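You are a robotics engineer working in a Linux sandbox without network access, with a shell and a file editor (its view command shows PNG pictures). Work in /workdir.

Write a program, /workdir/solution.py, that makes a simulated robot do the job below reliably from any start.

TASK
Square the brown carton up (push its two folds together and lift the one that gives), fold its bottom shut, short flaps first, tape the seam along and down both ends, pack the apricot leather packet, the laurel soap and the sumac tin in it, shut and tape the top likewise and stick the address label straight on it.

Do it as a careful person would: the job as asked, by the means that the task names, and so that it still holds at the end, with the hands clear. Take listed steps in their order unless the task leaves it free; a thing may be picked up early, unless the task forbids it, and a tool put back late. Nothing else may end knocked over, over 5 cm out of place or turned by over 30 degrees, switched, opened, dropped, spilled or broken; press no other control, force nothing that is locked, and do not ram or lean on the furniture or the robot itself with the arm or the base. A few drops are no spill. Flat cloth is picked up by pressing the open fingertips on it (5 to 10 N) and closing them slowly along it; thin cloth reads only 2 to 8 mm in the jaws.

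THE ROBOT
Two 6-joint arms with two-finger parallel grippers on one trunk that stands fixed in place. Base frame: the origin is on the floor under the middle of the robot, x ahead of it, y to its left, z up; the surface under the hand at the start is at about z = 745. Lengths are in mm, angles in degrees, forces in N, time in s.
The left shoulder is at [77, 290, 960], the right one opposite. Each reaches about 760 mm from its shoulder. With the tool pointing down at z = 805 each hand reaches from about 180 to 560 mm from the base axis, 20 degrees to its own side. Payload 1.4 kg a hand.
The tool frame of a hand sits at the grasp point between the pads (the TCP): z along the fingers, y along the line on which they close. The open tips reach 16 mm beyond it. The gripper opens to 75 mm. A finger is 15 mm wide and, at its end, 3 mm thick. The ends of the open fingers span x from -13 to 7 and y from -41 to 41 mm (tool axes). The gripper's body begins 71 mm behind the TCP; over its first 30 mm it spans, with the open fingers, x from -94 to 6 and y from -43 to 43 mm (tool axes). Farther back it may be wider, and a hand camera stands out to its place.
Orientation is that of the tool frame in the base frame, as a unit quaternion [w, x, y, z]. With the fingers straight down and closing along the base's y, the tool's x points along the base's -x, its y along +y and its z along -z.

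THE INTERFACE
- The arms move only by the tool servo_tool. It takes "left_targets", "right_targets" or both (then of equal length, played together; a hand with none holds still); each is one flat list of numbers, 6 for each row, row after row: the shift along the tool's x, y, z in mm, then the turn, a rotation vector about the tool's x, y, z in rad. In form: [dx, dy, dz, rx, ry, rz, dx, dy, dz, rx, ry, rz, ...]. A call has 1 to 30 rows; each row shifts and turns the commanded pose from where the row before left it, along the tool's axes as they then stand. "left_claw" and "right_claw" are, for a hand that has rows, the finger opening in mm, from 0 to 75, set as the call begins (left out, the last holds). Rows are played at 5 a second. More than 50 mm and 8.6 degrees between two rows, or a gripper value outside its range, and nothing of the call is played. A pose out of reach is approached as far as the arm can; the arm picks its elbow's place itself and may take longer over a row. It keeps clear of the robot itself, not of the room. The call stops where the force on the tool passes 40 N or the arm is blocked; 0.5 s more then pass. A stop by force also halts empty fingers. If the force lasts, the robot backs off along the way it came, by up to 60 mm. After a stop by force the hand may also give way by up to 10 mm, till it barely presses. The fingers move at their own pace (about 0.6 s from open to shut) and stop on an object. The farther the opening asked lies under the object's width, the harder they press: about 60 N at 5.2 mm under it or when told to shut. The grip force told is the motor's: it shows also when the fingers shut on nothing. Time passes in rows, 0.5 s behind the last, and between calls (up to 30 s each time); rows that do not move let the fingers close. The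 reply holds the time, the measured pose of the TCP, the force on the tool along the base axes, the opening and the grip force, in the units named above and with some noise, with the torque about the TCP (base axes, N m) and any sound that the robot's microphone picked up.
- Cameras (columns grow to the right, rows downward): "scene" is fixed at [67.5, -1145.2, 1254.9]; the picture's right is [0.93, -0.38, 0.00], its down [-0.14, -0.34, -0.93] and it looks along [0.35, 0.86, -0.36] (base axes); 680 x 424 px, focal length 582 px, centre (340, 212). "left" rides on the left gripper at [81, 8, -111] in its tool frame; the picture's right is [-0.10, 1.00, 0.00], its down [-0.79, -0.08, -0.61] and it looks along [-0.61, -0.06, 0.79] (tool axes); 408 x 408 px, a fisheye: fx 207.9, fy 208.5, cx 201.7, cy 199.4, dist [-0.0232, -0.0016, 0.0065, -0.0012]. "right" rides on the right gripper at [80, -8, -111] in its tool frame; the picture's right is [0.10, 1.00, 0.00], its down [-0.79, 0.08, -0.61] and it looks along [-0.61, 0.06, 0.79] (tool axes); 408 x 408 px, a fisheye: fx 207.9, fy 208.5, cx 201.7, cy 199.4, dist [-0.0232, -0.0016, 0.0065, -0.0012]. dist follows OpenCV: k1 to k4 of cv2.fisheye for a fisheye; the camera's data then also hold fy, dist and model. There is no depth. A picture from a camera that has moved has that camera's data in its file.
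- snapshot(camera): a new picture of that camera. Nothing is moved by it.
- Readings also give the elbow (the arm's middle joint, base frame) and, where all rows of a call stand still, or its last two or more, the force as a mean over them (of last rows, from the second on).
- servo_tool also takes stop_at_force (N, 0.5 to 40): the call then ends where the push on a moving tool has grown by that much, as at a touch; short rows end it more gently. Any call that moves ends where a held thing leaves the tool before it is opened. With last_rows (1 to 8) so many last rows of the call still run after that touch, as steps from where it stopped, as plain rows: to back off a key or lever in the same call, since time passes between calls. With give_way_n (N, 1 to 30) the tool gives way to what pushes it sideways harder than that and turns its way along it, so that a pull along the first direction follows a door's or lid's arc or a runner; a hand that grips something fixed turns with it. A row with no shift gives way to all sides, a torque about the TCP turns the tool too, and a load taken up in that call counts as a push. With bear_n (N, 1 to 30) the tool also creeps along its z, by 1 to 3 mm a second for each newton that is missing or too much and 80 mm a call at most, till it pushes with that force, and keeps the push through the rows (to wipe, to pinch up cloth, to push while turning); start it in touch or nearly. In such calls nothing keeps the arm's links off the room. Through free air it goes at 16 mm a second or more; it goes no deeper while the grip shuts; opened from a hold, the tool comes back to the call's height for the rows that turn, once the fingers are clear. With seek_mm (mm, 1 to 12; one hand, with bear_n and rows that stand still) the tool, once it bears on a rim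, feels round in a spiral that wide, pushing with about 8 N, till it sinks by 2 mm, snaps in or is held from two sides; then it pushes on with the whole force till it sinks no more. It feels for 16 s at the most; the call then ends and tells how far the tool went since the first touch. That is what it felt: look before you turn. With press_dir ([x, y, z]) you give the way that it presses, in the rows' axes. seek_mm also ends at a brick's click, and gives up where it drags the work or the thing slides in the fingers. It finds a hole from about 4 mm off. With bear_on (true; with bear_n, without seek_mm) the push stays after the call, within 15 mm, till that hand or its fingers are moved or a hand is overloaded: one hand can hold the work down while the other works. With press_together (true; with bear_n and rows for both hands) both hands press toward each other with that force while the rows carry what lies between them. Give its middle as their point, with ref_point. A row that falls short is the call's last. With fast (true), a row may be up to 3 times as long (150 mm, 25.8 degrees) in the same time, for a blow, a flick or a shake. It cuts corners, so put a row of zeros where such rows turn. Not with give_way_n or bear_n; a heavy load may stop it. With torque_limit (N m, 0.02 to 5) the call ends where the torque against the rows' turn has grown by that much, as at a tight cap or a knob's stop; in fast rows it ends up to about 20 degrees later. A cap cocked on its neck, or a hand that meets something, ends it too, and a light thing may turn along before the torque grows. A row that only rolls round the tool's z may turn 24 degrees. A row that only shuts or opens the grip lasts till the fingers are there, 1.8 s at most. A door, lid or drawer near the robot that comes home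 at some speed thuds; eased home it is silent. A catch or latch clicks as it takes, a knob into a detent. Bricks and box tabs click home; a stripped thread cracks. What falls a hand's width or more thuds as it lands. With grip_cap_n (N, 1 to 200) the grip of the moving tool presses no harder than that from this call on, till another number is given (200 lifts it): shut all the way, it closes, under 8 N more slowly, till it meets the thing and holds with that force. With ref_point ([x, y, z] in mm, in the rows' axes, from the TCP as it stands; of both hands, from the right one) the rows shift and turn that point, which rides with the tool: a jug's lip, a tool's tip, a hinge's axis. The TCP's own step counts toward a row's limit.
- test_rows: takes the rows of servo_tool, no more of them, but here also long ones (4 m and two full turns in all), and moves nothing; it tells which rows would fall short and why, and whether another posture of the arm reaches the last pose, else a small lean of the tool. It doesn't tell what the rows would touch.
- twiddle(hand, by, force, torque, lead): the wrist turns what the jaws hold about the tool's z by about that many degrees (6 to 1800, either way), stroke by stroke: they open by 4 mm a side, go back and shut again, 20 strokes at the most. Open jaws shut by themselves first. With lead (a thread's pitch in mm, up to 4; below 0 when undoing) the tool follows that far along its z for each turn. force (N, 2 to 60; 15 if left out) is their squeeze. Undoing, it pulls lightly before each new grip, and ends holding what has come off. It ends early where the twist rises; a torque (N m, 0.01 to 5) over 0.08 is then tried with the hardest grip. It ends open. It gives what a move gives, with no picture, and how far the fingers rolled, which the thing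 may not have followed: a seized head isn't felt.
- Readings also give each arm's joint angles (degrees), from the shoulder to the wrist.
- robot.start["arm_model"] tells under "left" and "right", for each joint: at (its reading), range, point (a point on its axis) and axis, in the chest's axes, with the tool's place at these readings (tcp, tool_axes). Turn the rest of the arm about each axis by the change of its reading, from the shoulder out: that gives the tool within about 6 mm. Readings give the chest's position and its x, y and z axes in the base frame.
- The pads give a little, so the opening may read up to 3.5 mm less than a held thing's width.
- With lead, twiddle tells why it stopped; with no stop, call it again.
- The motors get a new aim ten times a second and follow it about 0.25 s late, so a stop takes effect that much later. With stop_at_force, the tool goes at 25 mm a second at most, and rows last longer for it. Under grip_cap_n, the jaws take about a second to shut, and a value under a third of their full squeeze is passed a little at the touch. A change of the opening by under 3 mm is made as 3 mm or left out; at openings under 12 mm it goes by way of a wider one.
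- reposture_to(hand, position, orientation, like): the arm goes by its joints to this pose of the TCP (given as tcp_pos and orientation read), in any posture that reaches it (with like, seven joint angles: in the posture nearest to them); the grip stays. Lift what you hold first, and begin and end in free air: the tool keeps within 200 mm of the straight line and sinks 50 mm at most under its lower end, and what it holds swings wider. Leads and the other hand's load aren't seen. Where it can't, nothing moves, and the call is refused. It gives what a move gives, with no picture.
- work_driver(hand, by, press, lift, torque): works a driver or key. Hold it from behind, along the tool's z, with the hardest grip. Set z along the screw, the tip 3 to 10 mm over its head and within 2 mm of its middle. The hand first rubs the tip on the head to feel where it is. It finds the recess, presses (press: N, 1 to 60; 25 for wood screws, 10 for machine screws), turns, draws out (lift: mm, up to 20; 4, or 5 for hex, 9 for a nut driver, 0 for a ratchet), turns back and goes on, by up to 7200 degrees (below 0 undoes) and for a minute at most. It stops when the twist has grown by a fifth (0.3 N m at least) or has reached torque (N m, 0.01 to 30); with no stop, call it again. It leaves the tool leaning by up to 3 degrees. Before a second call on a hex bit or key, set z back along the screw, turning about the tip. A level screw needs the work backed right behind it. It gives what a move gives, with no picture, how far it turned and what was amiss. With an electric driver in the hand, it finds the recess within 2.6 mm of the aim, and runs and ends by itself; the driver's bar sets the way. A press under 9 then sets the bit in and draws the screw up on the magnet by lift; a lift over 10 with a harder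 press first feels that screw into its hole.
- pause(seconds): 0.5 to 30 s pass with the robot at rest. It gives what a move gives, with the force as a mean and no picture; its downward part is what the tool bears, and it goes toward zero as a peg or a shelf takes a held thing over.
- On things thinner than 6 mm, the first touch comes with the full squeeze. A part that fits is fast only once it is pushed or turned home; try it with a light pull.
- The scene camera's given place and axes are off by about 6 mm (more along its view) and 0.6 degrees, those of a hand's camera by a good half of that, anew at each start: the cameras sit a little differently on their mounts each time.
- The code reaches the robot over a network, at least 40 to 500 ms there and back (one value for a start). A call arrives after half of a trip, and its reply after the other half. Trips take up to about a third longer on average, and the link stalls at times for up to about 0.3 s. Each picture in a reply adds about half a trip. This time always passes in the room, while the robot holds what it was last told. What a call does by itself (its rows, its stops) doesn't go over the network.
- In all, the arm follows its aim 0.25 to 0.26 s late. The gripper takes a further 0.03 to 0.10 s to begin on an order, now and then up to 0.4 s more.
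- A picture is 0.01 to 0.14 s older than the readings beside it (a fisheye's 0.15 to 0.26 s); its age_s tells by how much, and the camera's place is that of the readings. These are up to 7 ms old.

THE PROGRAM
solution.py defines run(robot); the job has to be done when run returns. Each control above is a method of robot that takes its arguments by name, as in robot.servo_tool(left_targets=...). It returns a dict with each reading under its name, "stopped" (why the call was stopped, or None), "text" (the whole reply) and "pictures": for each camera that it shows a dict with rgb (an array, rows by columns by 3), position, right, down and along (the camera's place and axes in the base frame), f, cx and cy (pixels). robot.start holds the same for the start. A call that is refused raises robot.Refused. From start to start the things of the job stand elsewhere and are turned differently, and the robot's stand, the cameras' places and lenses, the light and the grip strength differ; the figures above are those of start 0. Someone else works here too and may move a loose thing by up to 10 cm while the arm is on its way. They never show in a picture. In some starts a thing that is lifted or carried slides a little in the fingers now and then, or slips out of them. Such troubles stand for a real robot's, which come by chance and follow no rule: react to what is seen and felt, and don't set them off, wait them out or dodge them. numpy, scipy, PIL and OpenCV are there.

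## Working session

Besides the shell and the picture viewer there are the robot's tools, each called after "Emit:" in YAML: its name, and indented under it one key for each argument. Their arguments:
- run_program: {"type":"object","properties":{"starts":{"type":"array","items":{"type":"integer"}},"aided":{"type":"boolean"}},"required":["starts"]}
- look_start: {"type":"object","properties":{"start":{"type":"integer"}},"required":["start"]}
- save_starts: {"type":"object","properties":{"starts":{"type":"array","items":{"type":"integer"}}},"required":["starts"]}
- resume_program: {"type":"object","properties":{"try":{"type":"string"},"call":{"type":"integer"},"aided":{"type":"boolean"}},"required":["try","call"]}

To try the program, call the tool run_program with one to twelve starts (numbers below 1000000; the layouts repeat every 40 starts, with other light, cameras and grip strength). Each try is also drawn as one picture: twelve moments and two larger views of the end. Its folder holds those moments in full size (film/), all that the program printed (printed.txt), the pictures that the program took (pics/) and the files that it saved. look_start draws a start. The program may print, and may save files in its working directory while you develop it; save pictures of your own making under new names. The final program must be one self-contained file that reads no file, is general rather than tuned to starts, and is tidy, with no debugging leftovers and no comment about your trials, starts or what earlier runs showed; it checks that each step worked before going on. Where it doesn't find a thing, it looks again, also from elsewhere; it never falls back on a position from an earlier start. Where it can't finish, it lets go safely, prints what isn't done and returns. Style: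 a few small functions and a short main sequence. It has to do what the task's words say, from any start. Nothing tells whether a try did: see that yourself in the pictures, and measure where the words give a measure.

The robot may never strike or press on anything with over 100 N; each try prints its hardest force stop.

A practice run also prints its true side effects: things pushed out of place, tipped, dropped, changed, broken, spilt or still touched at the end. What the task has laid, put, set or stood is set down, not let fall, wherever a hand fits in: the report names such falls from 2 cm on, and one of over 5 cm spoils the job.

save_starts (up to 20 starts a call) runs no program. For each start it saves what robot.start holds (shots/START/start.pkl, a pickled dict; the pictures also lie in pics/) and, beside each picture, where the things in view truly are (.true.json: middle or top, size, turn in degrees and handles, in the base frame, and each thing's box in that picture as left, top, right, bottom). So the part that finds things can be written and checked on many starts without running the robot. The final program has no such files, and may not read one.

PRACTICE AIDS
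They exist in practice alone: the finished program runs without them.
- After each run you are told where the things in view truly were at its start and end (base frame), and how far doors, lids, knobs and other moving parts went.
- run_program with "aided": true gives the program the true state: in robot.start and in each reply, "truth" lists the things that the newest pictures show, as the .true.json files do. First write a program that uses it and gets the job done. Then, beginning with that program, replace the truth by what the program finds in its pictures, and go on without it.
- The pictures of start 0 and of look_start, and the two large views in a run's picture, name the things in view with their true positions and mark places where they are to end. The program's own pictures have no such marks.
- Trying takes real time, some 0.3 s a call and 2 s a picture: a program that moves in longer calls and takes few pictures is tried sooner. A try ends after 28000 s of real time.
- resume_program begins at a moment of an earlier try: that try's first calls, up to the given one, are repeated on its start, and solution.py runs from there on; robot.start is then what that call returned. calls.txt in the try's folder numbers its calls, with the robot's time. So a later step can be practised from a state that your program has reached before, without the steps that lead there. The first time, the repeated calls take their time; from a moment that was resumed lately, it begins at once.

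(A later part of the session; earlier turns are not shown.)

```bash
cd /workdir; cat src/c_vision.py src/d_survey.py src/d_trays.py src/e_carton.py
```

```text
# ---------------------------------------------------------------- finding things

def shades(view):
    """Redness, yellowness and brightness of each pixel, against the table's."""
    logs = np.log(cv2.GaussianBlur(view.rgb, (0, 0), 0.6).astype(np.float32) + 8)
    return (logs @ [[1, 0, 1 / 3], [-1, 1, 1 / 3], [0, -1, 1 / 3]] - view.arm.tint).astype(np.float32)


def plan_view(views, T, xs, ys):
    """The shades of the level plane T as seen from above: at each place the median of the five steepest views."""
    grid = at(T, np.dstack([*np.meshgrid(xs, ys, indexing="ij"), np.zeros((len(xs), len(ys)))]))
    layers, slants = [], []
    for view in views:
        uv, ray = view.pixels(grid).astype(np.float32), view.T[:3, 3] - grid
        seen = cv2.remap(view.clear(), uv, None, cv2.INTER_NEAREST) > 0
        layers.append(np.where(seen[..., None], cv2.remap(shades(view), uv, None, cv2.INTER_LINEAR), np.inf))
        slants.append(np.where(seen, np.hypot(ray[..., 0], ray[..., 1]) / ray[..., 2], np.inf))
    layers = np.sort(np.take_along_axis(np.array(layers), np.argsort(slants, axis=0)[:5, ..., None], 0), axis=0)
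    middle = np.isfinite(layers).sum(0, keepdims=True) // 2
    return np.nan_to_num(np.take_along_axis(layers, middle, 0)[0], posinf=-1)


def colours(plan):
    """How well each place of a plan view fits each colour, from 0 to 1."""
    red, yellow, light = np.moveaxis(plan, -1, 0)

    def every(*excess):
        return np.clip(0.5 + 5 * np.min(excess, axis=0), 0, 1)

    return {"red": every(red - 0.35, 0.1 - yellow), "green": every(-0.18 - red, yellow + 0.1),
            "orange": every(red - 0.05, yellow - 0.2), "white": every(light - 0.4, -0.15 - yellow),
            "black": every(-0.1 - red, -0.2 - yellow, 0.05 - light, light + 0.99),
            "wood": every(red + 0.12, yellow + 0.18),
            "card": every(light / 2 - 1.5 * red + 0.04, 0.55 - light, red + 0.2, 0.2 - np.abs(yellow))}


def spot(views, z, patches, yaws, near=(480, 0), reach=(330, 680)):
    """Where a pattern of patches (colour, weight, x, y, length, width) fits the level z best, and how well."""
    xs, ys = (np.arange(c - r, c + r, 4.0) for c, r in zip(near, reach))
    maps = colours(plan_view(views, pose(z * UP), xs, ys))
    size = int(max(np.hypot(abs(x) + a / 2, abs(y) + (b or a) / 2) for _, _, x, y, a, b in patches) / 4) + 1
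    cells = 4.0 * (np.indices((2 * size + 1,) * 2).transpose(1, 2, 0) - size)
    best = (-1, None)
    for yaw in yaws:
        score = 0
        for colour, weight, x, y, a, b in patches:
            off = np.abs(cells @ rz(yaw)[:2, :2] - [x, y])
            inside = (off <= [a / 2, b / 2]).all(-1) if b else np.linalg.norm(off, axis=-1) <= a / 2
            score += weight * cv2.filter2D(maps[colour], -1, inside / inside.sum(), borderType=cv2.BORDER_CONSTANT)
        i, j = np.unravel_index(score.argmax(), score.shape)
        if score[i, j] > best[0]:
            best = score[i, j], pose([xs[i], ys[j], TABLE], rz(yaw))
    return best


def outline(parts):
    """Points along the edges of blocks and of discs (which have two sizes only), and the edges' directions."""
    points, ways = [], []
    for T, half in parts:
        if len(half) == 2:
            turns = np.linspace(0, 2 * np.pi, int(half[0] * 0.6) + 8, endpoint=False)
            way = np.column_stack([-np.sin(turns), np.cos(turns), 0 * turns])
            local = np.column_stack([half[0] * np.cos(turns), half[0] * np.sin(turns), half[1] + 0 * turns])
        else:
            rows = [(np.roll([s, b, c], k) * half, np.eye(3)[k]) for k in range(3)
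                    for s in np.linspace(-1, 1, int(half[k] / 7) + 2)[1:-1]
                    for b in ((-1, 1) if half[k - 2] > 2 else (1,)) for c in ((-1, 1) if half[k - 1] > 2 else (1,))]
            local, way = map(np.array, zip(*rows))
        points.append(at(T, local))
        ways.append(way @ T[:3, :3].T)
    return np.vstack(points), np.vstack(ways)


def visible(view, points, parts):
    """Which points the view shows, with the parts in the way."""
    uv = np.clip(view.pixels(points).round().astype(int), 0, np.array(view.rgb.shape[1::-1]) - 1)
    seen = cv2.erode(view.clear(), np.ones((7, 7), np.uint8), borderValue=0)[uv[:, 1], uv[:, 0]] > 0
    for T, half in parts:
        half = np.maximum(np.r_[[0.75 * half[0]] * 2, half[1]] if len(half) == 2 else half - 0.7, 0.01)
        eye, ends = at(inv(T), view.T[:3, 3]), at(inv(T), points)
        hits = np.sort((np.array([-half, half])[:, None] - eye) / (ends - eye + 1e-9), axis=0)
        seen &= ~((hits[0].max(1) < hits[1].min(1)) & (hits[0].max(1) < 0.995))
    return seen


def edge_profiles(view, parts, points, ways, spread):
    """For each seen point: the edge strength across its edge, and how the model's numbers move it along that."""
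    seen = visible(view, points[0], parts)
    uv = view.pixels(points[:, seen])
    along = view.pixels(points[0, seen] + ways[seen]) - uv[0]
    along /= np.linalg.norm(along, axis=1, keepdims=True) + 1e-9
    across = along[:, ::-1] * [1, -1]
    moves = ((uv[1:] - uv[0]) * across).sum(-1).T * 10
    step = np.maximum(np.linalg.norm(moves * spread, axis=1) / 7, 0.4)[:, None]
    if not seen.any():
        return np.zeros((0, 41)), moves
    line = uv[0, :, None] + (step * np.arange(-21, 22))[..., None] * across[:, None]
    logs = np.log(view.rgb.astype(np.float32) + 25)
    cut = sum(cv2.remap(logs, (line + k * along[:, None]).astype(np.float32), None, cv2.INTER_LINEAR)
              for k in (-2, -1, 0, 1, 2)) / 5
    change = cut[:, 2:] - cut[:, :-2]
    strength = np.linalg.norm(change - 0.5 * change.mean(-1, keepdims=True), axis=-1)
    return strength / (strength.max(1, keepdims=True) + 0.025), moves / step


def fit(views, model, spread):
    """The numbers, from zero within about their spread, that lay the model on the pictures' edges, and how well."""
    rng, spread = np.random.default_rng(0), np.array(spread, float)
    x = np.zeros(len(spread))
    for scale in (1, 0.5, 0.22, 0.1, 0.04):
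        parts = model(x)
        points = np.array([outline(model(x + d))[0] for d in np.vstack([0 * x, 0.1 * np.eye(len(x))])])
        ways = outline(parts)[1]
        profiles, moves = map(np.vstack, zip(*[edge_profiles(v, parts, points, ways, scale * spread) for v in views]))
        if len(profiles) < 8:
            return x, 0.0
        pick = rng.permutation(len(profiles))[:900]
        profiles, moves, rows = profiles[pick], moves[pick], np.arange(len(pick))
        mean, cover = 0 * x, np.diag((1.3 * scale * spread) ** 2)
        for _ in range(10):
            tries = rng.multivariate_normal(mean, cover, 500)
            where = np.clip(20 + tries @ moves.T, 0, 39.99)
            cell, part = where.astype(int), where % 1
            score = (profiles[rows, cell] * (1 - part) + profiles[rows, cell + 1] * part).mean(1)
            best = np.argsort(0.004 * (((x + tries) / spread) ** 2).sum(1) - score)[:40]
            mean, cover = tries[best].mean(0), 0.8 * np.cov(tries[best].T) + 0.2 * cover
        x = x + mean
    return x, score[best].mean()


def moved(T, x):
    """T shifted by x[0], x[1] and x[3] along the base's axes and turned by x[2] about the vertical."""
    return pose(T[:3, 3] + [x[0], x[1], x[3]], rz(x[2]) @ T[:3, :3])


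def locate(views, T, parts, spread=(8, 8, 5, 3)):
    """Refines the pose of a rigid thing that stands level."""
    x, quality = fit(views, lambda x: [(moved(T, x) @ P, half) for P, half in parts], spread)
    return moved(T, x), quality


def search(views, T, parts):
    """Like locate, for a thing that may stand a hand's width from where it is expected."""
    ring = [(far, angle) for far, step in ((0, 360), (55, 60), (105, 36)) for angle in range(0, 360, step)]
    found = [locate(views, shifted(T, rz(angle) @ [far, 0, 0]), parts, (22, 22, 9, 2)) for far, angle in ring]
    return max(found, key=lambda pair: pair[1])


def lying(x, y, top, *size):
    """A block or a disc (diameter, height) with its top at this height."""
    return block(pose([x, y, top - size[-1] / 2]), *size)


# Each thing has its origin on the table: the level and pattern to spot it by, the turns to try, and its parts.
THINGS = {
    "carton": (8, [("card", 2.6, 75, 0, 370, 262), ("card", -1.6, 75, 0, 430, 322)], range(-135, -44, 4),
               [lying(75, 0, 11, 370, 262, 0), *[lying(40, v, 11, 0, 70, 0) for v in (-95, 95)]]),
    "soap": (37, [("green", 1.5, 0, 0, 58, 46), ("green", -0.5, 0, 0, 80, 70)], range(0, 180, 10),
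             [lying(0, 0, 37, 58, 46, 32)]),
    "tin": (31, [("red", 1.5, 0, 0, 54, 0), ("red", -1.2, 0, 0, 90, 0), ("white", 0.7, 0, 0, 20, 0),
                 ("white", -0.7, 0, 0, 90, 0)], [0], [lying(0, 0, 31, 54, 26)]),
    "packet": (25, [("orange", 1.8, 0, 0, 110, 50), ("orange", -1.5, 0, 0, 140, 80), ("white", 0.6, 0, 0, 44, 22),
                    ("white", -0.6, 0, 0, 140, 80)], range(0, 180, 6), [lying(0, 0, 25, 110, 50, 20)]),
    "label": (80, [("white", 1, 0, 0, 62, 100), ("white", -0.6, 0, 0, 110, 150), ("black", 0.7, 0, 37, 120, 110)],
              range(0, 360, 6), [lying(0, 0, 80, 62, 100, 0), lying(0, 37, 79.5, 120, 110, 75)]),
    "gun": (50, [("red", 0.7, 0, 0, 70, 0), ("orange", 0.6, 0, 0, 104, 0), ("red", 0.5, -122, -27.5, 125, 24)],
            range(0, 360, 5), [lying(0, 0, 59, 72, 2), lying(0, 0, 59, 104, 50), lying(103, -59, 60, 23, 50),
                               lying(-123, -27.5, 49, 125, 22, 34)]),
}
STAND = [("white", 1, 25, 0, 50, 340), ("white", -1, -25, 0, 50, 340)]
# For each tray: the hand on its side, the things on it, its middle in the frame of the first of them, and its size.
TRAYS = {"gun tray": ("right", ("gun", "soap", "tin"), (-35, 34, 0), (340, 250)),
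         "label tray": ("left", ("label", "packet"), (0, -44, 0), (180, 300))}
PARTS = {name: thing[3] for name, thing in THINGS.items()}
PARTS.update({name: [lying(0, 0, 12, *tray[3], 12)] for name, tray in TRAYS.items()})


def find(views, name, **where):
    """Where a thing is, and how sure the colours and the edges are of it."""
    z, patches, yaws, parts = THINGS[name]
    score, T = spot(views, TABLE + z, patches, yaws, **where)
    T, quality = locate(views, T, parts)
    return T, score, quality


def learn_tint(arm, views):
    plan = plan_view([v for v in views if v.arm is arm], pose(TABLE * UP), range(260, 620, 10), range(-300, 400, 10))
    arm.tint = arm.tint + np.median(plan.reshape(-1, 3), axis=0)


# ---------------------------------------------------------------- looking

ITEMS = ("packet", "soap", "tin")
SURVEY = [[0, 9, 99, 72, 90, 0], [2, 33, 68, 78, 90, 80], [10, 23, 91, 58, 125, 32], [5, 0, 112, 26, 135, 80],
          [20, -3, 117, 14, 105, 11], [-8, 12, 104, 44, 90, -20], [38, 22, 88, 58, 97, 38], [36, 14, 96, 52, 80, -55],
          [25, 8, 98, 42, 50, -80], [10, 22, 84, 73, 90, -95], [14, 3, 119, 46, 52, -12], [30, 30, 72, 66, 112, -20]]


def note(bot, name, T):
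    """Remembers where a thing lies on the table and keeps the arms off it."""
    bot.known[name] = T = pose([*T[:2, 3], TABLE], T[:3, :3])
    parts = [block(P, *(2 * half[[0, 0, 1]] if len(half) == 2 else 2 * half)) for P, half in PARTS[name]]
    if name == "gun":
        parts.append(block(pose([65, -25, 34], rz(-40)), 100, 40, 52))
    bot.room[name] = [(T @ P, half) for P, half in parts]
    return T


def peek(bot, side, target, distance=270, rolls=(0, 40, -40, 80, -80)):
    """Takes a picture of a place from as steeply above as the hand can get."""
    def ways():
        for far, tilt, roll in itertools.product((1, 1.25, 1.5), (0, 15, 30, 45), rolls):
            R = hand(bot.arm[side].bearing(target), tilt, roll)
            yield [pose(target - R @ (far * distance * unit([-0.26, 0, 0.96]) + [81, 0, -111]), R)]

    bot.go(side, bot.choose(side, ways(), enough=30, least=15)[0], hold=2)
    return bot.look(side)


def look_round(bot, target):
    """Takes two pictures of a place with each hand."""
    views = []
    for side in SIDES:
        if bot.apart(side, bot.arm[side].q)[0] < 120:
            bot.go(other(side), REST)
        views += [peek(bot, side, target, 330, rolls) for rolls in ((70, 50), (-70, -50))]
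    return views


def see(bot, side, name):
    """Finds a thing where it was last seen, or else from farther off and round about that place."""
    last = bot.known[name][:3, 3]
    for far, by in ((260, (0, 0, 0)), (340, (-70, 0, 0)), (340, (0, 150, 0)), (340, (0, -150, 0))):
        try:
            views = [peek(bot, side, last + by, far, rolls) for rolls in ((40, 20, 0), (-40, -20, 0))]
        except Trouble:
            continue
        T, score, quality = find(views, name, near=last[:2], reach=(far, far))
        dbg(name, T[:3, 3], heading(T[:3, 0]).round(), round(score, 2), round(quality, 2))
        if score > 0.75 and quality > 0.45:
            return note(bot, name, T)
    raise Trouble(f"the {name} is not to be seen")


def survey(bot):
    """Looks over the table from many postures, calibrates the arms on these views and finds the things."""
    views, aside = [], np.array([-6, 0, 0, 0, 0, 8]) * bot.tries
    for k in range(len(SURVEY)):
        bot.swing(left=SURVEY[k - 4] + aside, right=SURVEY[k] + aside, hold=2)
        views += [bot.look(side) for side in SIDES]
    if calibrate(list(bot.arm.values()), views) < 300:
        raise Trouble("the cameras' pictures do not agree")
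    for arm in bot.arm.values():
        learn_tint(arm, views)
    found = {name: find(views, name) for name in THINGS}
    dbg({name: np.round(f[1:], 2).tolist() for name, f in found.items()})
    for name, (_, score, _) in found.items():
        if score < 0.4:
            raise Trouble(f"the {name} is not to be seen")
    level = np.median([T[2, 3] for T, _, _ in found.values()])
    for arm in bot.arm.values():
        arm.lift(TABLE - level)
    for view in views:
        view.place()
    for name, (T, _, _) in found.items():
        note(bot, name, T)
    survey_room(bot, views)


def survey_room(bot, views):
    """Notes the trays, the stand with the instructions, the table's right edge and the wall beyond its left one."""
    for name, (_, things, middle, _) in TRAYS.items():
        note(bot, name, locate(views, bot.known[things[0]] @ pose(middle), PARTS[name], (5, 5, 2, 3))[0])
    stand = spot(views, TABLE + 15, STAND, range(-36, 37, 6), near=(690, 0), reach=(170, 450))[1]
    bot.room["stand"] = [block(stand @ pose([0, 0, 0], ry(12)) @ pose([70, 0, 150]), 160, 440, 330)]
    ys = np.arange(-900, 1000, 4)
    wood = colours(plan_view(views, pose(TABLE * UP), range(330, 700, 8), ys))["wood"].mean(0)
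    bot.known["edge"] = ys[np.convolve(wood, np.ones(1090 // 4), "valid").argmax()]
    bot.room["wall"] = [block(pose([400, bot.known["edge"] + 1090 + 145, 1000]), 1600, 200, 1200)]
    dbg("edge", bot.known["edge"])


# ---------------------------------------------------------------- making room

def rim_grips(name):
    """Poses of a hand that pinches a tray's rim, in the tray's frame; those near the middle of a side come first."""
    size = TRAYS[name][3]
    for along, tilt, about, flip in itertools.product((0, 30, -30, 70, -70, 105, -105), (0, 22, 40),
                                                      (0, 90, 180, 270), (0, 180)):
        length, width = size[::-1] if about % 180 else size
        if abs(along) < length / 2 - 25:
            yield pose(R=rz(about)) @ tip([along, width / 2 - 3, 5], hand(flip, tilt), x=3 * (tilt > 0))


def drag_tray(bot, name, to):
    """Pinches a tray's rim, slides the tray with the things on it, and looks where it got to."""
    def ways():
        for grip in rim_grips(name):
            lever = np.cross((T @ grip)[:3, 3] - T[:3, 3], way)[2]
            if abs(lever) < 115 and (T @ grip)[1, 3] > bot.known["edge"] + 10:
                if bot.ease(side, [to @ grip, back(to @ grip, 60)], set(bot.room) - {"trunk", "wall"}) > 10:
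                    yield [back(T @ grip, 60), T @ grip]

    (side, things, _, _), T = TRAYS[name], bot.known[name]
    way = unit(to[:3, 3] - T[:3, 3])
    bot.go(other(side), REST)
    bot.grip(side, 18)
    above, grip = bot.choose(side, ways(), (name, "table"), enough=4, least=-6)
    dbg("rim", at(inv(T), grip[:3, 3]), (inv(T) @ grip)[:3, 2])
    bot.go(side, above)
    bot.settle(side, back(grip, 25))
    bot.move(**{side: grip, side + "_push": -UP}, speed=30, hold=2)
    if not 2 < bot.grip(side, 0, 5) < 12:
        raise Trouble(f"the {name}'s rim is not between the fingers")
    snap(bot, "rim")
    end = to @ inv(T) @ grip
    bot.move(**{side: blend(grip, end, 0.1), side + "_push": 3 * way}, speed=20)
    bot.move(**{side: end}, speed=30, spin=6, hold=3)
    snap(bot, "slid")
    bot.move(**{side: end @ inv(bot.arm[side].true()) @ end}, speed=30, spin=6, hold=3)
    guess = bot.arm[side].true() @ inv(grip) @ T
    snap(bot, "slid")
    let_go(bot, side, 18)
    guess = pose([*guess[:2, 3], TABLE], rz(heading(guess[:3, 0])))
    note_tray(bot, name, guess)
    see_tray(bot, name)


def note_tray(bot, name, T):
    shift = pose([*T[:2, 3], TABLE], T[:3, :3]) @ inv(bot.known[name])
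    for thing in {name, *TRAYS[name][1]} & set(bot.room):
        note(bot, thing, shift @ bot.known[thing])


def see_tray(bot, name):
    T = bot.known[name]
    views = [peek(bot, TRAYS[name][0], T[:3, 3], 320, rolls) for rolls in ((40, 20, 0), (-40, -20, 0))]
    T, quality = search(views, T, PARTS[name])
    dbg(name, T[:3, 3], heading(T[:3, 0]).round(), round(quality, 2))
    if quality < 0.3:
        raise Trouble(f"the {name} is not to be seen")
    note_tray(bot, name, T)


def bring_tray(bot, name, to):
    for _ in range(3):
        far, askew = gap(bot.known[name], to)
        if far < 15 and askew < 6:
            return
        drag_tray(bot, name, to)
    raise Trouble(f"the {name} does not slide")


def make_room(bot):
    """Slides the gun's tray out of the working place, and the other one nearer if the packet is out of reach."""
    known = bot.known
    if "moves" not in known:
        known["moves"], T = {}, known["gun tray"]
        if at(T, outline(PARTS["gun tray"])[0])[:, 1].max() > -190:
            square = rz(180 * round(heading(T[:3, 0]) / 180))
            known["moves"]["gun tray"] = T, pose([T[0, 3], max(-345, known["edge"] + 55), TABLE], square)
        beyond = np.linalg.norm(known["packet"][:2, 3] - [60, 300]) - 520
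        if beyond > 25:
            known["moves"]["label tray"] = known["label tray"], shifted(known["label tray"], [-1.1 * beyond, 0, 0])
    for name, (_, to) in known["moves"].items():
        if bot.tries:
            see_tray(bot, name)
        bring_tray(bot, name, to)


def push_carton_aside(bot, y):
    """Pushes the carton to the left with two fingertips, till all of it stands beyond y."""
    B = bot.known["box"]
    way = y - outline(bot.room["carton"])[0][:, 1].min()
    if way > 0:
        start, by = backstop(B), (way + 12) * B[:3, 1] / B[1, 1]
        bot.meet(REST, shifted(start, -25 * B[:3, 1]), (None, 70))
        bot.move(right=[start, shifted(start, by)], speed=40, hold=2)
        bot.move(right=shifted(start, by - 30 * B[:3, 1]))
        note_box(bot, shifted(B, by), bot.known["upper"])
        see_box(bot)


def return_trays(bot):
    for name, (home, _) in bot.known.get("moves", {}).items():
        if name == "gun tray" and "box" in bot.known:
            push_carton_aside(bot, at(home, outline(PARTS[name])[0])[:, 1].max() + 15)
        see_tray(bot, name)
        bring_tray(bot, name, home)


# ---------------------------------------------------------------- the carton's shape

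# The carton's frame lies in its middle: x along the long walls, z toward the end that is worked on.
WALLS = ("far", "near", "left", "right")
BOARD = 3.6
FINGERS = np.array([(x, k * y, z) for z in np.linspace(16, -58, 16) for k in (-1, 1)
                    for thick in [np.interp(z, [-58, -30, -10, 16], [22, 15, 5, 3])]
                    for x, y in ((5, 0), (z - 22, 0), (5, thick), (z - 22, min(thick, 6)), (max(z - 22, -25), thick))])


def wall(B, name, corner=90.0):
    """A frame in the middle of a wall's inner face, with y outward; corner is the angle between the walls."""
    half = B @ pose(R=rz(180 * (name in ("near", "right"))))
    if name in ("left", "right"):
        return half @ pose(rz(corner) @ [75, 0, 0])
    return half @ pose([110, 0, 0], rz(corner - 180))


def flap(B, name, angle, corner=90.0, end=1):
    """A frame on a flap's outer face at its hinge, with y outward and z along the flap; 90 degrees is shut."""
    hinge = 55.5 if name in ("left", "right") else 52
    return wall(B, name, corner) @ pose(R=ry(90 - 90 * end)) @ pose([0, 0, hinge], rx(angle)) @ pose([0, BOARD, 0])


def panels(B, upper, lower, corner=90.0):
    """The four walls and the eight flaps, at these angles, as blocks."""
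    sizes = (150, 150, 220, 220)
    parts = [block(wall(B, name, corner) @ pose([0, BOARD / 2, 0]), size + 4, BOARD, 111 if size > 200 else 104)
             for name, size in zip(WALLS, sizes)]
    return parts + [block(flap(B, name, angle, corner, end) @ pose([0, -BOARD / 2, 37.5]), size - 6, BOARD, 75)
                    for end, angles in ((1, upper), (-1, lower)) for name, size, angle in zip(WALLS, sizes, angles)]


def tube(C, corner):
    """The frame of a carton that lies on its front wall, whose frame is C."""
    return C @ pose([0, 0, BOARD], rx(90)) @ pose(rz(corner) @ [75, 0, 0])


def touching(F, R, radius, along=0.0, finger=0, opening=0.0):
    """The pose in which one finger (or both, when shut) rests on the flap F with its tip this far from the hinge."""
    points = (FINGERS[finger * FINGERS[:, 1] >= 0] - [-1, 0, 16]) @ (F[:3, :3].T @ R).T
    return tip(at(F, [along, -points[points[:, 2] + radius < 77, 1].min(), radius]), R, y=finger * opening / 2)
```

```bash
cd /workdir; cat src/f_square.py src/g_fold.py
```

```text
# ---------------------------------------------------------------- squaring the carton up

def facing(C, bearing, tilt, roll=0):
    """A hand's orientation, with its bearing counted from the way the lying carton's top points."""
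    return C[:3, :3] @ hand(90 + bearing, tilt, roll)


def at_edge(C, v, z, opening=28, tilt=48):
    """The right hand with its lower fingertip at the near edge of the flat carton C."""
    R = facing(C, np.clip(-70 - heading(C[:3, 0]), 0, 15), tilt, -90)
    return tip(at(C, [115, v, z]), R, y=-np.sign(R[2, 1]) * (opening / 2 + 1.5))


def at_flap(C, radius, corner, bent=-44):
    """The right hand on the upper long flap, when that is bent up and the walls have opened to the corner angle."""
    p = [-35, -55.5, 9] + rx(bent) @ [0, -radius, 0] + ry(-corner) @ [150, 0, 0]
    return tip(at(C, p), C[:3, :3] @ rx(-44) @ rz(25) @ hand(90, 90, -90))


def on_flat(C, z):
    """The left hand on the middle of the flat carton."""
    p = at(C, [60, 5, z])
    return tip(p, facing(C, -25, max(25, tilt_for("left", p))))


def at_left_fold(C, u, z, lean, v=0):
    return tip(at(C, [u, v, z]), C[:3, :3] @ ry(-lean) @ hand(90, 10))


def on_left_wall(C, corner, height):
    u, _, z = [-110, 0, BOARD] + ry(-corner) @ [15, 0, BOARD + height]
    return at_left_fold(C, u, z, 14, -40)


def at_right_fold(C, corner, lean, slide=0.0):
    R = C[:3, :3] @ ry(-lean) @ hand(90, np.interp(lean, [12, 40], [15, 32]))
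    edge = [110 + slide + BOARD * np.sin(np.radians(corner)), 5, BOARD + 2] + ry(-corner) @ [150, 0, 0]
    return pose(at(C, edge) - R @ [-1, 4.5, -2], R)


def see_flat(bot):
    C = bot.known["carton"]
    views = [peek(bot, side, at(C, [u, -20, 0]), 300) for side, u in zip(SIDES, (-30, 190))]
    C, score, quality = find(views, "carton", near=C[:2, 3], reach=(330, 400))
    print("flat", C[:2, 3], heading(C[:3, 0]).round(), round(score, 2), round(quality, 2))
    if score < 0.8 or quality < 0.35:
        raise Trouble("the flat carton is not to be seen")
    return note(bot, "carton", C)


def handiness(bot, C):
    """The least room that the flat carton and the hands that open it would have at C."""
    poses = {"left": [on_flat(C, 50), at_left_fold(C, -126, 12, 5), on_left_wall(C, 2, 0)],
             "right": [at_edge(C, -148, 0), at_edge(C, -148, 32), at_flap(C, 40, 48), at_right_fold(C, 13, 10, 14),
                       at_right_fold(C, 148, 40, 135)]}
    rim = at(C, outline(THINGS["carton"][3][:1])[0])
    return min(bot.spaces(rim, ("table", "carton")).min() + 8,
               *[bot.ease(side, [T], ("table", "carton", other(side))) for side in SIDES for T in poses[side]])


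def roomy_place(bot, C):
    """The place near C where the flat carton can best be opened."""
    def worth(T):
        return min(handiness(bot, T), 20) - np.dot(gap(C, T), (0.02, 0.05))

    rng, best = np.random.default_rng(0), pose([465, C[1, 3], TABLE], rz(-82))
    most = worth(best)
    for scale in np.geomspace(40, 4, 300):
        T = moved(best, rng.normal(0, scale * np.array([0.6, 1, 0.25, 0])))
        most, best = max((most, best), (worth(T), T), key=lambda pair: pair[0])
    print("roomy", best[:2, 3], heading(best[:3, 0]).round(), round(handiness(bot, best)), "now", round(handiness(bot, C)))
    return best


def slide_flat(bot, C, to):
    """Presses on the flat carton with both hands and slides it."""
    def hands(T, z):
        places = zip(SIDES, at(T, [[-30, 0, z], [190, 0, z]]), at(C, [[-30, 0, z], [190, 0, z]]))
        return {side: tip(p, hand(bot.arm[side].bearing(first) / 2, max(15, tilt_for(side, p))), x=4)
                for side, p, first in places}

    bot.meet(**hands(C, 50), claws=(50, 50))
    bot.move(**hands(C, 11), speed=60)
    bot.move(**hands(C, 11), left_push=-4 * UP, right_push=-4 * UP, hold=1)
    ways = {side: hands(to, 0)[side][:3, 3] - T[:3, 3] for side, T in hands(C, 0).items()}
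    drag = {side + "_push": 1.6 * way / max(np.linalg.norm(way), 15) - 4 * UP for side, way in ways.items()}
    bot.move(**hands(blend(C, to, 0.15), 11), **drag, speed=30)
    beyond = shifted(to, 7 * unit(sum(ways.values())))
    bot.move(**hands(beyond, 11), speed=40, hold=2)
    bot.move(**hands(beyond, 11), left_push=0 * UP, right_push=0 * UP, hold=1)
    bot.move(**hands(beyond, 60), left_claw=0, right_claw=0)
    note(bot, "carton", to)


def lay_out(bot):
    """Slides the flat carton to where both hands can work on it."""
    bot.swing(left=REST, right=REST, left_claw=0, right_claw=0)
    C = see_flat(bot)
    to = roomy_place(bot, C)
    for _ in range(4):
        now = handiness(bot, C)
        if now > min(handiness(bot, to) - 5, 10) or now > -4 and gap(C, to)[0] < 15:
            return
        slide_flat(bot, C, to)
        C = see_flat(bot)


def hook_flap(bot):
    """Hooks a finger under the upper long flap where it overhangs, pinches it and bends it up; tells if it caught it."""
    def bent(angle, opening=4):
        _, v, height = rx(-angle) @ [0, -68, 0]
        return at_edge(C, v - 55.5, z + 6 + height, opening, min(48, 90 - angle))

    C, right = bot.known["carton"], bot.arm["right"]
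    bot.meet(on_flat(C, 50), at_edge(C, -143, 32), (50, 28))
    bot.move(left=on_flat(C, 22), right=at_edge(C, -143, 12))
    bot.move(left=on_flat(C, 9), right=at_edge(C, -143, -2), speed=30)
    bot.move(left=on_flat(C, 9), right=at_edge(C, -143, -2), left_push=-20 * UP, right_push=-2 * UP, hold=2)
    z = right.true()[2, 3] - at_edge(C, -143, 0)[2, 3]
    bot.move(right=[at_edge(C, -142, z + 2), at_edge(C, -126, z + 2)], right_push=0 * UP, speed=20)
    bot.move(right=at_edge(C, -123, z + 7), right_push=6 * C[:3, 1], speed=10)
    bot.move(right=at_edge(C, -123, z + 12, 4), right_claw=0, right_push=4 * C[:3, 1] + 2 * UP, speed=15, hold=3)
    print("z", z, "width", right.width)
    for angle in (15, 30, 45, 60):
        if 2 < right.width < 8.5:
            bot.move(right=bent(angle), right_push=5 * C[:3, :3] @ rx(-angle) @ UP, speed=15)
    caught = 2 < right.width < 8.5
    snap(bot, "bent")
    bot.move(right=bent(32 if caught else 3), right_push=0 * UP, speed=40)
    bot.grip("right", 20)
    bot.move(left=on_flat(C, 50), right=back(right.goal, 35), left_push=0 * UP, speed=60)
    return caught


def lift_wall(bot):
    """Lifts the upper wall by its bent flap while the left hand rides on the left wall, so that the folds give."""
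    C, start, bent = (bot.known[key] for key in ("carton", "corner", "bent"))
    bot.meet(on_left_wall(C, start, 35), at_flap(C, 98, start, bent), (0, 36))
    bot.move(left=on_left_wall(C, start, 0), right=at_flap(C, 58, start, bent), speed=40)
    bot.move(left=on_left_wall(C, start, -2), right=at_flap(C, 40, start), left_push=-8 * UP, speed=30)
    if bot.grip("right", 0, 5) > 1.5:
        for corner in (15, 30, 46):
            normal = C[:3, :3] @ ry(-corner) @ UP
            bot.move(left=on_left_wall(C, corner, -2), right=at_flap(C, 40, corner), left_push=-8 * normal,
                     right_push=3.5 * normal, speed=30)
        snap(bot, "lifted")
    bot.move(left=on_left_wall(C, 18, 0), right=at_flap(C, 40, 18), left_push=0 * UP, right_push=0 * UP, speed=40)
    bot.grip("right", 30)
    bot.move(left=on_left_wall(C, 18, 50), right=back(bot.arm["right"].goal, 50), speed=60)
    see_tube(bot, C, 10)


def crack_open(bot):
    """Opens the carton a little, since folds that lie dead flat do not give to a push."""
    for _ in range(4):
        if hook_flap(bot):
            break
        see_flat(bot)
    else:
        raise Trouble("the fingers do not get under the flap")
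    bot.known.update(corner=2, bent=-29)
    for _ in range(3):
        lift_wall(bot)
        if bot.known["corner"] > 7:
            return
    raise Trouble("the carton stays flat")


def see_tube(bot, C, corner, spread=8):
    """Measures where the carton lies on its front wall, how far it is open and how far its flap is bent."""
    def model(x):
        return panels(tube(moved(C, x), corner + x[4]), (0, 0, -29 + x[5], 0), (0, 0, 0, 0), corner + x[4])

    bot.room["carton"] = model(np.zeros(6))
    views = [peek(bot, side, at(tube(C, corner), [u, 0, 90]), 300) for side, u in zip(SIDES, (-60, 60))]
    x, quality = fit(views, model, (spread, spread, spread / 2, 2, spread / 2, 8))
    bot.known.update(carton=moved(C, x * [1, 1, 1, 0, 0, 0]), corner=corner + x[4], bent=-29 + x[5])
    bot.room["carton"] = model(x)
    return quality


def push_folds(bot):
    """Pushes the two folds together and lifts the right one over, far enough for the walls to stay square."""
    C, start, arm = bot.known["carton"], bot.known["corner"], bot.arm["left"]
    left, right = functools.partial(at_left_fold, C), functools.partial(at_right_fold, C)
    bot.meet(left(-126, 40, 5), shifted(right(start, 10, 14), 45 * UP), (0, 0))
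    arm.carry(contact=(-1, 0, 16))
    bot.move(left=left(-124, -4, 5), right=right(start, 10, 12), left_push=-UP, speed=40, hold=2)
    floor = at(inv(C) @ arm.true(), arm.contact)[2]
    print("floor", floor)
    bot.move(left=left(-114, floor, 5), right=right(start, 10), left_push=0 * UP, speed=20)
    for corner, force, z, lean, over, slide in ((start + 2, 7, 0, 5, 10, 0), (22, 9, 0, 5, 12, 0), (40, 7, 1, 5, 18, 0),
                                                (62, 5.3, 9, 12, 28, 0), (76, 5, 12, 24, 33, 65), (92, 4.7, 12, 35, 38, 135)):
        if corner > start:
            push = force * C[:3, :3] @ unit(ry(-corner) @ [150, 0, 0] + [220, 0, 0])
            down = (z > 5) * force / np.tan(np.radians(corner))
            bot.move(left=left(slide - 113, floor + z, lean), right=right(corner, over, slide),
                     left_push=push * [1, 1, 0] - down * UP, right_push=-push, speed=40)
            snap(bot, corner)
    bot.move(left=left(slide - 113, floor + z, 35), right=right(96, 40, slide), left_push=0 * UP,
             right_push=-3.5 * C[:3, 0] - 8 * UP, speed=10)
    bot.move(left=[left(slide - 150, 50, 35), left(slide - 270, 190, 25)])
    arm.carry()
    for corner, side, down in ((110, 1.8, 8), (130, 1, 7), (148, 0, 6)):
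        bot.move(right=right(corner, 40, slide), right_push=-side * C[:3, 0] - down * UP, speed=40, hold=2)
    bot.robot.pause(seconds=4)
    snap(bot, "over")
    bot.move(right=[right(corner, 40, slide) for corner in (130, 110, 90)], right_push=0 * UP, speed=60)
    bot.move(right=shifted(right(90, 30, slide + 30), 30 * UP))
    if see_tube(bot, C @ pose([slide - 20, 0, 0]), 89, 16) < 0.33 or abs(bot.known["corner"] - 90) > 9:
        raise Trouble("the carton is not square")


# ---------------------------------------------------------------- standing the carton up and folding its flaps

def pinch(F, skew, depth, along=0.0, camera=-1):
    """The pose of a hand that holds the flap F from above; its camera is on this side, its tips lean the other way."""
    z = ry(camera * skew) @ -UP
    return F @ tip([along, -BOARD / 2, depth], axes(z, [camera, 0, 0]))


def note_box(bot, B, upper, lower=None, corner=None):
    known = bot.known
    known.update(box=B, upper=np.array(upper, float), lower=known["lower"] if lower is None else lower,
                 corner=known["corner"] if corner is None else corner)
    bot.room["carton"] = panels(B, known["upper"], known["lower"], known["corner"])


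def see_box(bot, sides=SIDES, spread=8, bend=6):
    """Measures where the carton stands, how square it is and how its upper flaps stand."""
    def model(x):
        return panels(moved(B, x), upper + x[5:], lower, corner + x[4])

    B, upper, lower, corner = (bot.known[key] for key in ("box", "upper", "lower", "corner"))
    views = look_round(bot, at(B, [0, 0, 50]), sides)
    x, quality = fit(views, model, (spread, spread, spread / 2, 2, 4, *[bend] * 4))
    note_box(bot, moved(B, x), upper + x[5:], corner=corner + x[4])
    return quality


def stand_up(bot):
    """Takes the carton by its bent flap and stands it on its top flaps, bottom up."""
    def holding(B, sag=0):
        return pinch(flap(B, "left", bent - sag, corner), 38, 38)

    corner, bent = bot.known["corner"], bot.known["bent"]
    start, end = tube(bot.known["carton"], corner), pose([393, -69, TABLE + 130.5], rz(12.5))
    bot.meet(back(holding(start), 70), REST, (50, None))
    bot.move(left=holding(start), speed=60)
    print("grip", bot.grip("left", 0, 6, grip_cap_n=30))
    bot.arm["left"].carry(0.8, at(inv(holding(start)), start[:3, 3]))
    way, turns = [], [heading(B[:3, 0]) for B in (start, end)]
    for s in np.linspace(0, 1, 9):
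        B = pose(blend(start, end, s)[:3, 3] + np.sin(np.pi * s) * np.array([-40, 60, 0]),
                 rz(turns[0] + s ** 1.5 * (turns[1] - turns[0])) @ rx(90 - 90 * s))
        B[2, 3] = TABLE + 30 + np.abs(B[2, :3]) @ [114, 79, 131]
        way.append(holding(B, 4 * s))
    bot.move(left=way, speed=100, spin=25, hold=3)
    bot.move(left=shifted(holding(end, 2), 3 * UP), speed=30)
    bot.arm["left"].carry()
    bot.move(left=shifted(holding(end), 2 * UP), hold=2)
    bot.grip("left", 40, grip_cap_n=200)
    bot.move(left=back(holding(end), 60))
    note_box(bot, end, (0, 0, bent, 0), (0, 0, 0, 0))
    see_box(bot)


def hold_flap(bot, name, skew, camera, along=0):
    """Pinches an upper flap with the left hand, to keep the carton in its place."""
    B, upper, corner = (bot.known[key] for key in ("box", "upper", "corner"))
    grip = pinch(flap(B, name, upper[WALLS.index(name)], corner), skew, 41, along, camera)
    bot.meet(back(grip, 60), REST, (34, None))
    bot.move(left=grip, speed=60)
    if bot.grip("left", 0, 5) < 1.5:
        raise Trouble(f"the {name} flap is not between the fingers")


def let_go(bot, side, width=34, away=60):
    bot.move(**{side: bot.arm[side].goal, side + "_push": 0 * UP})
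    bot.grip(side, width)
    bot.move(**{side: back(bot.arm[side].goal, away)})
    bot.arm[side].carry()


def error(arm):
    """How far the point where the hand pushes lies from where it is meant to be."""
    return at(arm.true(), arm.contact) - at(arm.goal, arm.contact)


def bend(bot, side, name, turns, play=0):
    """Pushes a flap inward while the other hand holds the carton, keeps it there till it has set, and lets it back.

    The turns are the hand's bearing, tilt and roll at the start, half way and at the end. A short flap is pushed with
    shut fingers and folded far enough to spring back to level; a long one is pushed with one finger's pad.
    """
    def touch(angle):
        R = B[:3, :3] @ hand(*(np.interp(angle, [0, to / 2, to], values) for values in zip(*turns)))
        slack = play * np.clip((100 - angle) / 20, -1, 1) * np.clip(angle / 15, 0, 1) * B[:3, 0]
        return shifted(touching(flap(B, name, angle, corner), R, 56, 9 * short, finger, opening), give + slack)

    def press(angle, aside=0):
        """Tells by how many degrees the flap lags, and by how far the finger has slid toward the flap's edge."""
        F = flap(B, name, angle - np.clip(lag, 0, 20), corner)
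        force = np.interp(angle - upper[k], [0, 22, 90, 155], [0, 4.6, 4.6, 3.6]) * (1 if short else 1.5)
        push = F[:3, :3] @ [aside, -force - more, outward - np.interp(angle, [-10, 15, 50], [0, 1.5 if short else 3, 0])]
        if holder.width < 10:
            holder.contact = at(inv(holder.goal), at(touch(angle), pusher.contact))
        bot.move(**{side: touch(angle), side + "_push": push, other(side): holder.goal,
                    other(side) + "_push": -push * [0.8, 0.8, 0]}, speed=45)
        moved_by = error(holder) * [1, 1, 0] - give
        give[:] += 0.7 * moved_by
        give[:] *= 14 / max(np.linalg.norm(give), 14)
        _, behind, beyond = (error(pusher) - moved_by) @ flap(B, name, angle, corner)[:3, :3]
        print(f"{angle:.0f}:{behind:.0f}/{beyond:.0f}", end=" ")
        return behind, beyond

    B, corner, upper = (bot.known[key] for key in ("box", "corner", "upper"))
    pusher, holder, k, give = bot.arm[side], bot.arm[other(side)], WALLS.index(name), np.zeros(3)
    short, to, opening, finger = (True, 166 - 8 * k, 0, 0) if k < 2 else (False, 90, 50, 1 if side == "left" else -1)
    pusher.carry(contact=(-1, finger * opening / 2, 14))
    if pusher.width < 10 and gap(pusher.goal, touch(upper[k]))[0] < 40:
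        bot.grip(side, opening)
    else:
        bot.go(side, back(touch(upper[k] - 10), 35), opening)
    bot.move(**{side: touch(upper[k] - 10)}, speed=60)
    angle, lag, more, outward, asides = upper[k] - 5, 0, 0, 0, itertools.cycle((2.5, -2.5, 4, -4))
    for _ in range(26):
        last, angle = angle, min(to, angle + 15 - np.clip(lag - 3, 0, 15))
        lag, slid = press(angle, next(asides) if angle < last + 6 and angle < to else 0)
        more = np.clip(more + 0.1 * lag, 0 if angle < 100 else -1.5, 4)
        outward = np.clip(outward - 0.1 * slid * (angle > 35), -2.5, 2.5)
        if last == to and lag < 12:
            break
    else:
        raise Trouble(f"the {name} flap does not fold")
    bot.robot.pause(seconds=25)
    upper[k] = 0.6 * to
    note_box(bot, B, upper)
    way = [touch(angle) for angle in np.linspace(to, 0.6 * to - 12, 5)]
    bot.move(**{side: way[1], other(side): holder.goal}, left_push=0 * UP, right_push=0 * UP, speed=60)
    bot.move(**{side: way[2:] + [shifted(way[-1], 25 * UP)]}, speed=80)
    pusher.carry()
    snap(bot, "free")


def fold_short(bot):
    hold_flap(bot, "near", 43, 1, 24)
    bend(bot, "right", "far", [(4, 50, 0), (13, 19, 0), (0, 30, 0)])
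    let_go(bot, "left")
    upright = bot.known["upper"][2] > -15
    hold_flap(bot, "left", 20 + 7 * upright, -1, 90 * upright)
    bend(bot, "right", "near", [(44, 46, -46), (42, 22, -46), (48, 15, -45)] if upright else [(0, 10, 0)] * 3, play=4)


def fold_long(bot):
    bend(bot, "right", "right", [(55, 40, -52)] * 3)
    B = bot.known["box"]
    stop = tip(at(B, [0, -84, 43]), B[:3, :3] @ hand(90, 46))
    bot.arm["right"].carry(contact=(-6, 0, 14))
    bot.go("right", shifted(stop, -25 * B[:3, 1]), 70)
    bot.move(right=stop, speed=50)
    bend(bot, "left", "left", [(-55, 40, 52)] * 3)
    bot.move(right=shifted(stop, -25 * B[:3, 1]))
    bot.arm["right"].carry()
    print(see_box(bot), bot.known["upper"], bot.known["corner"])
```

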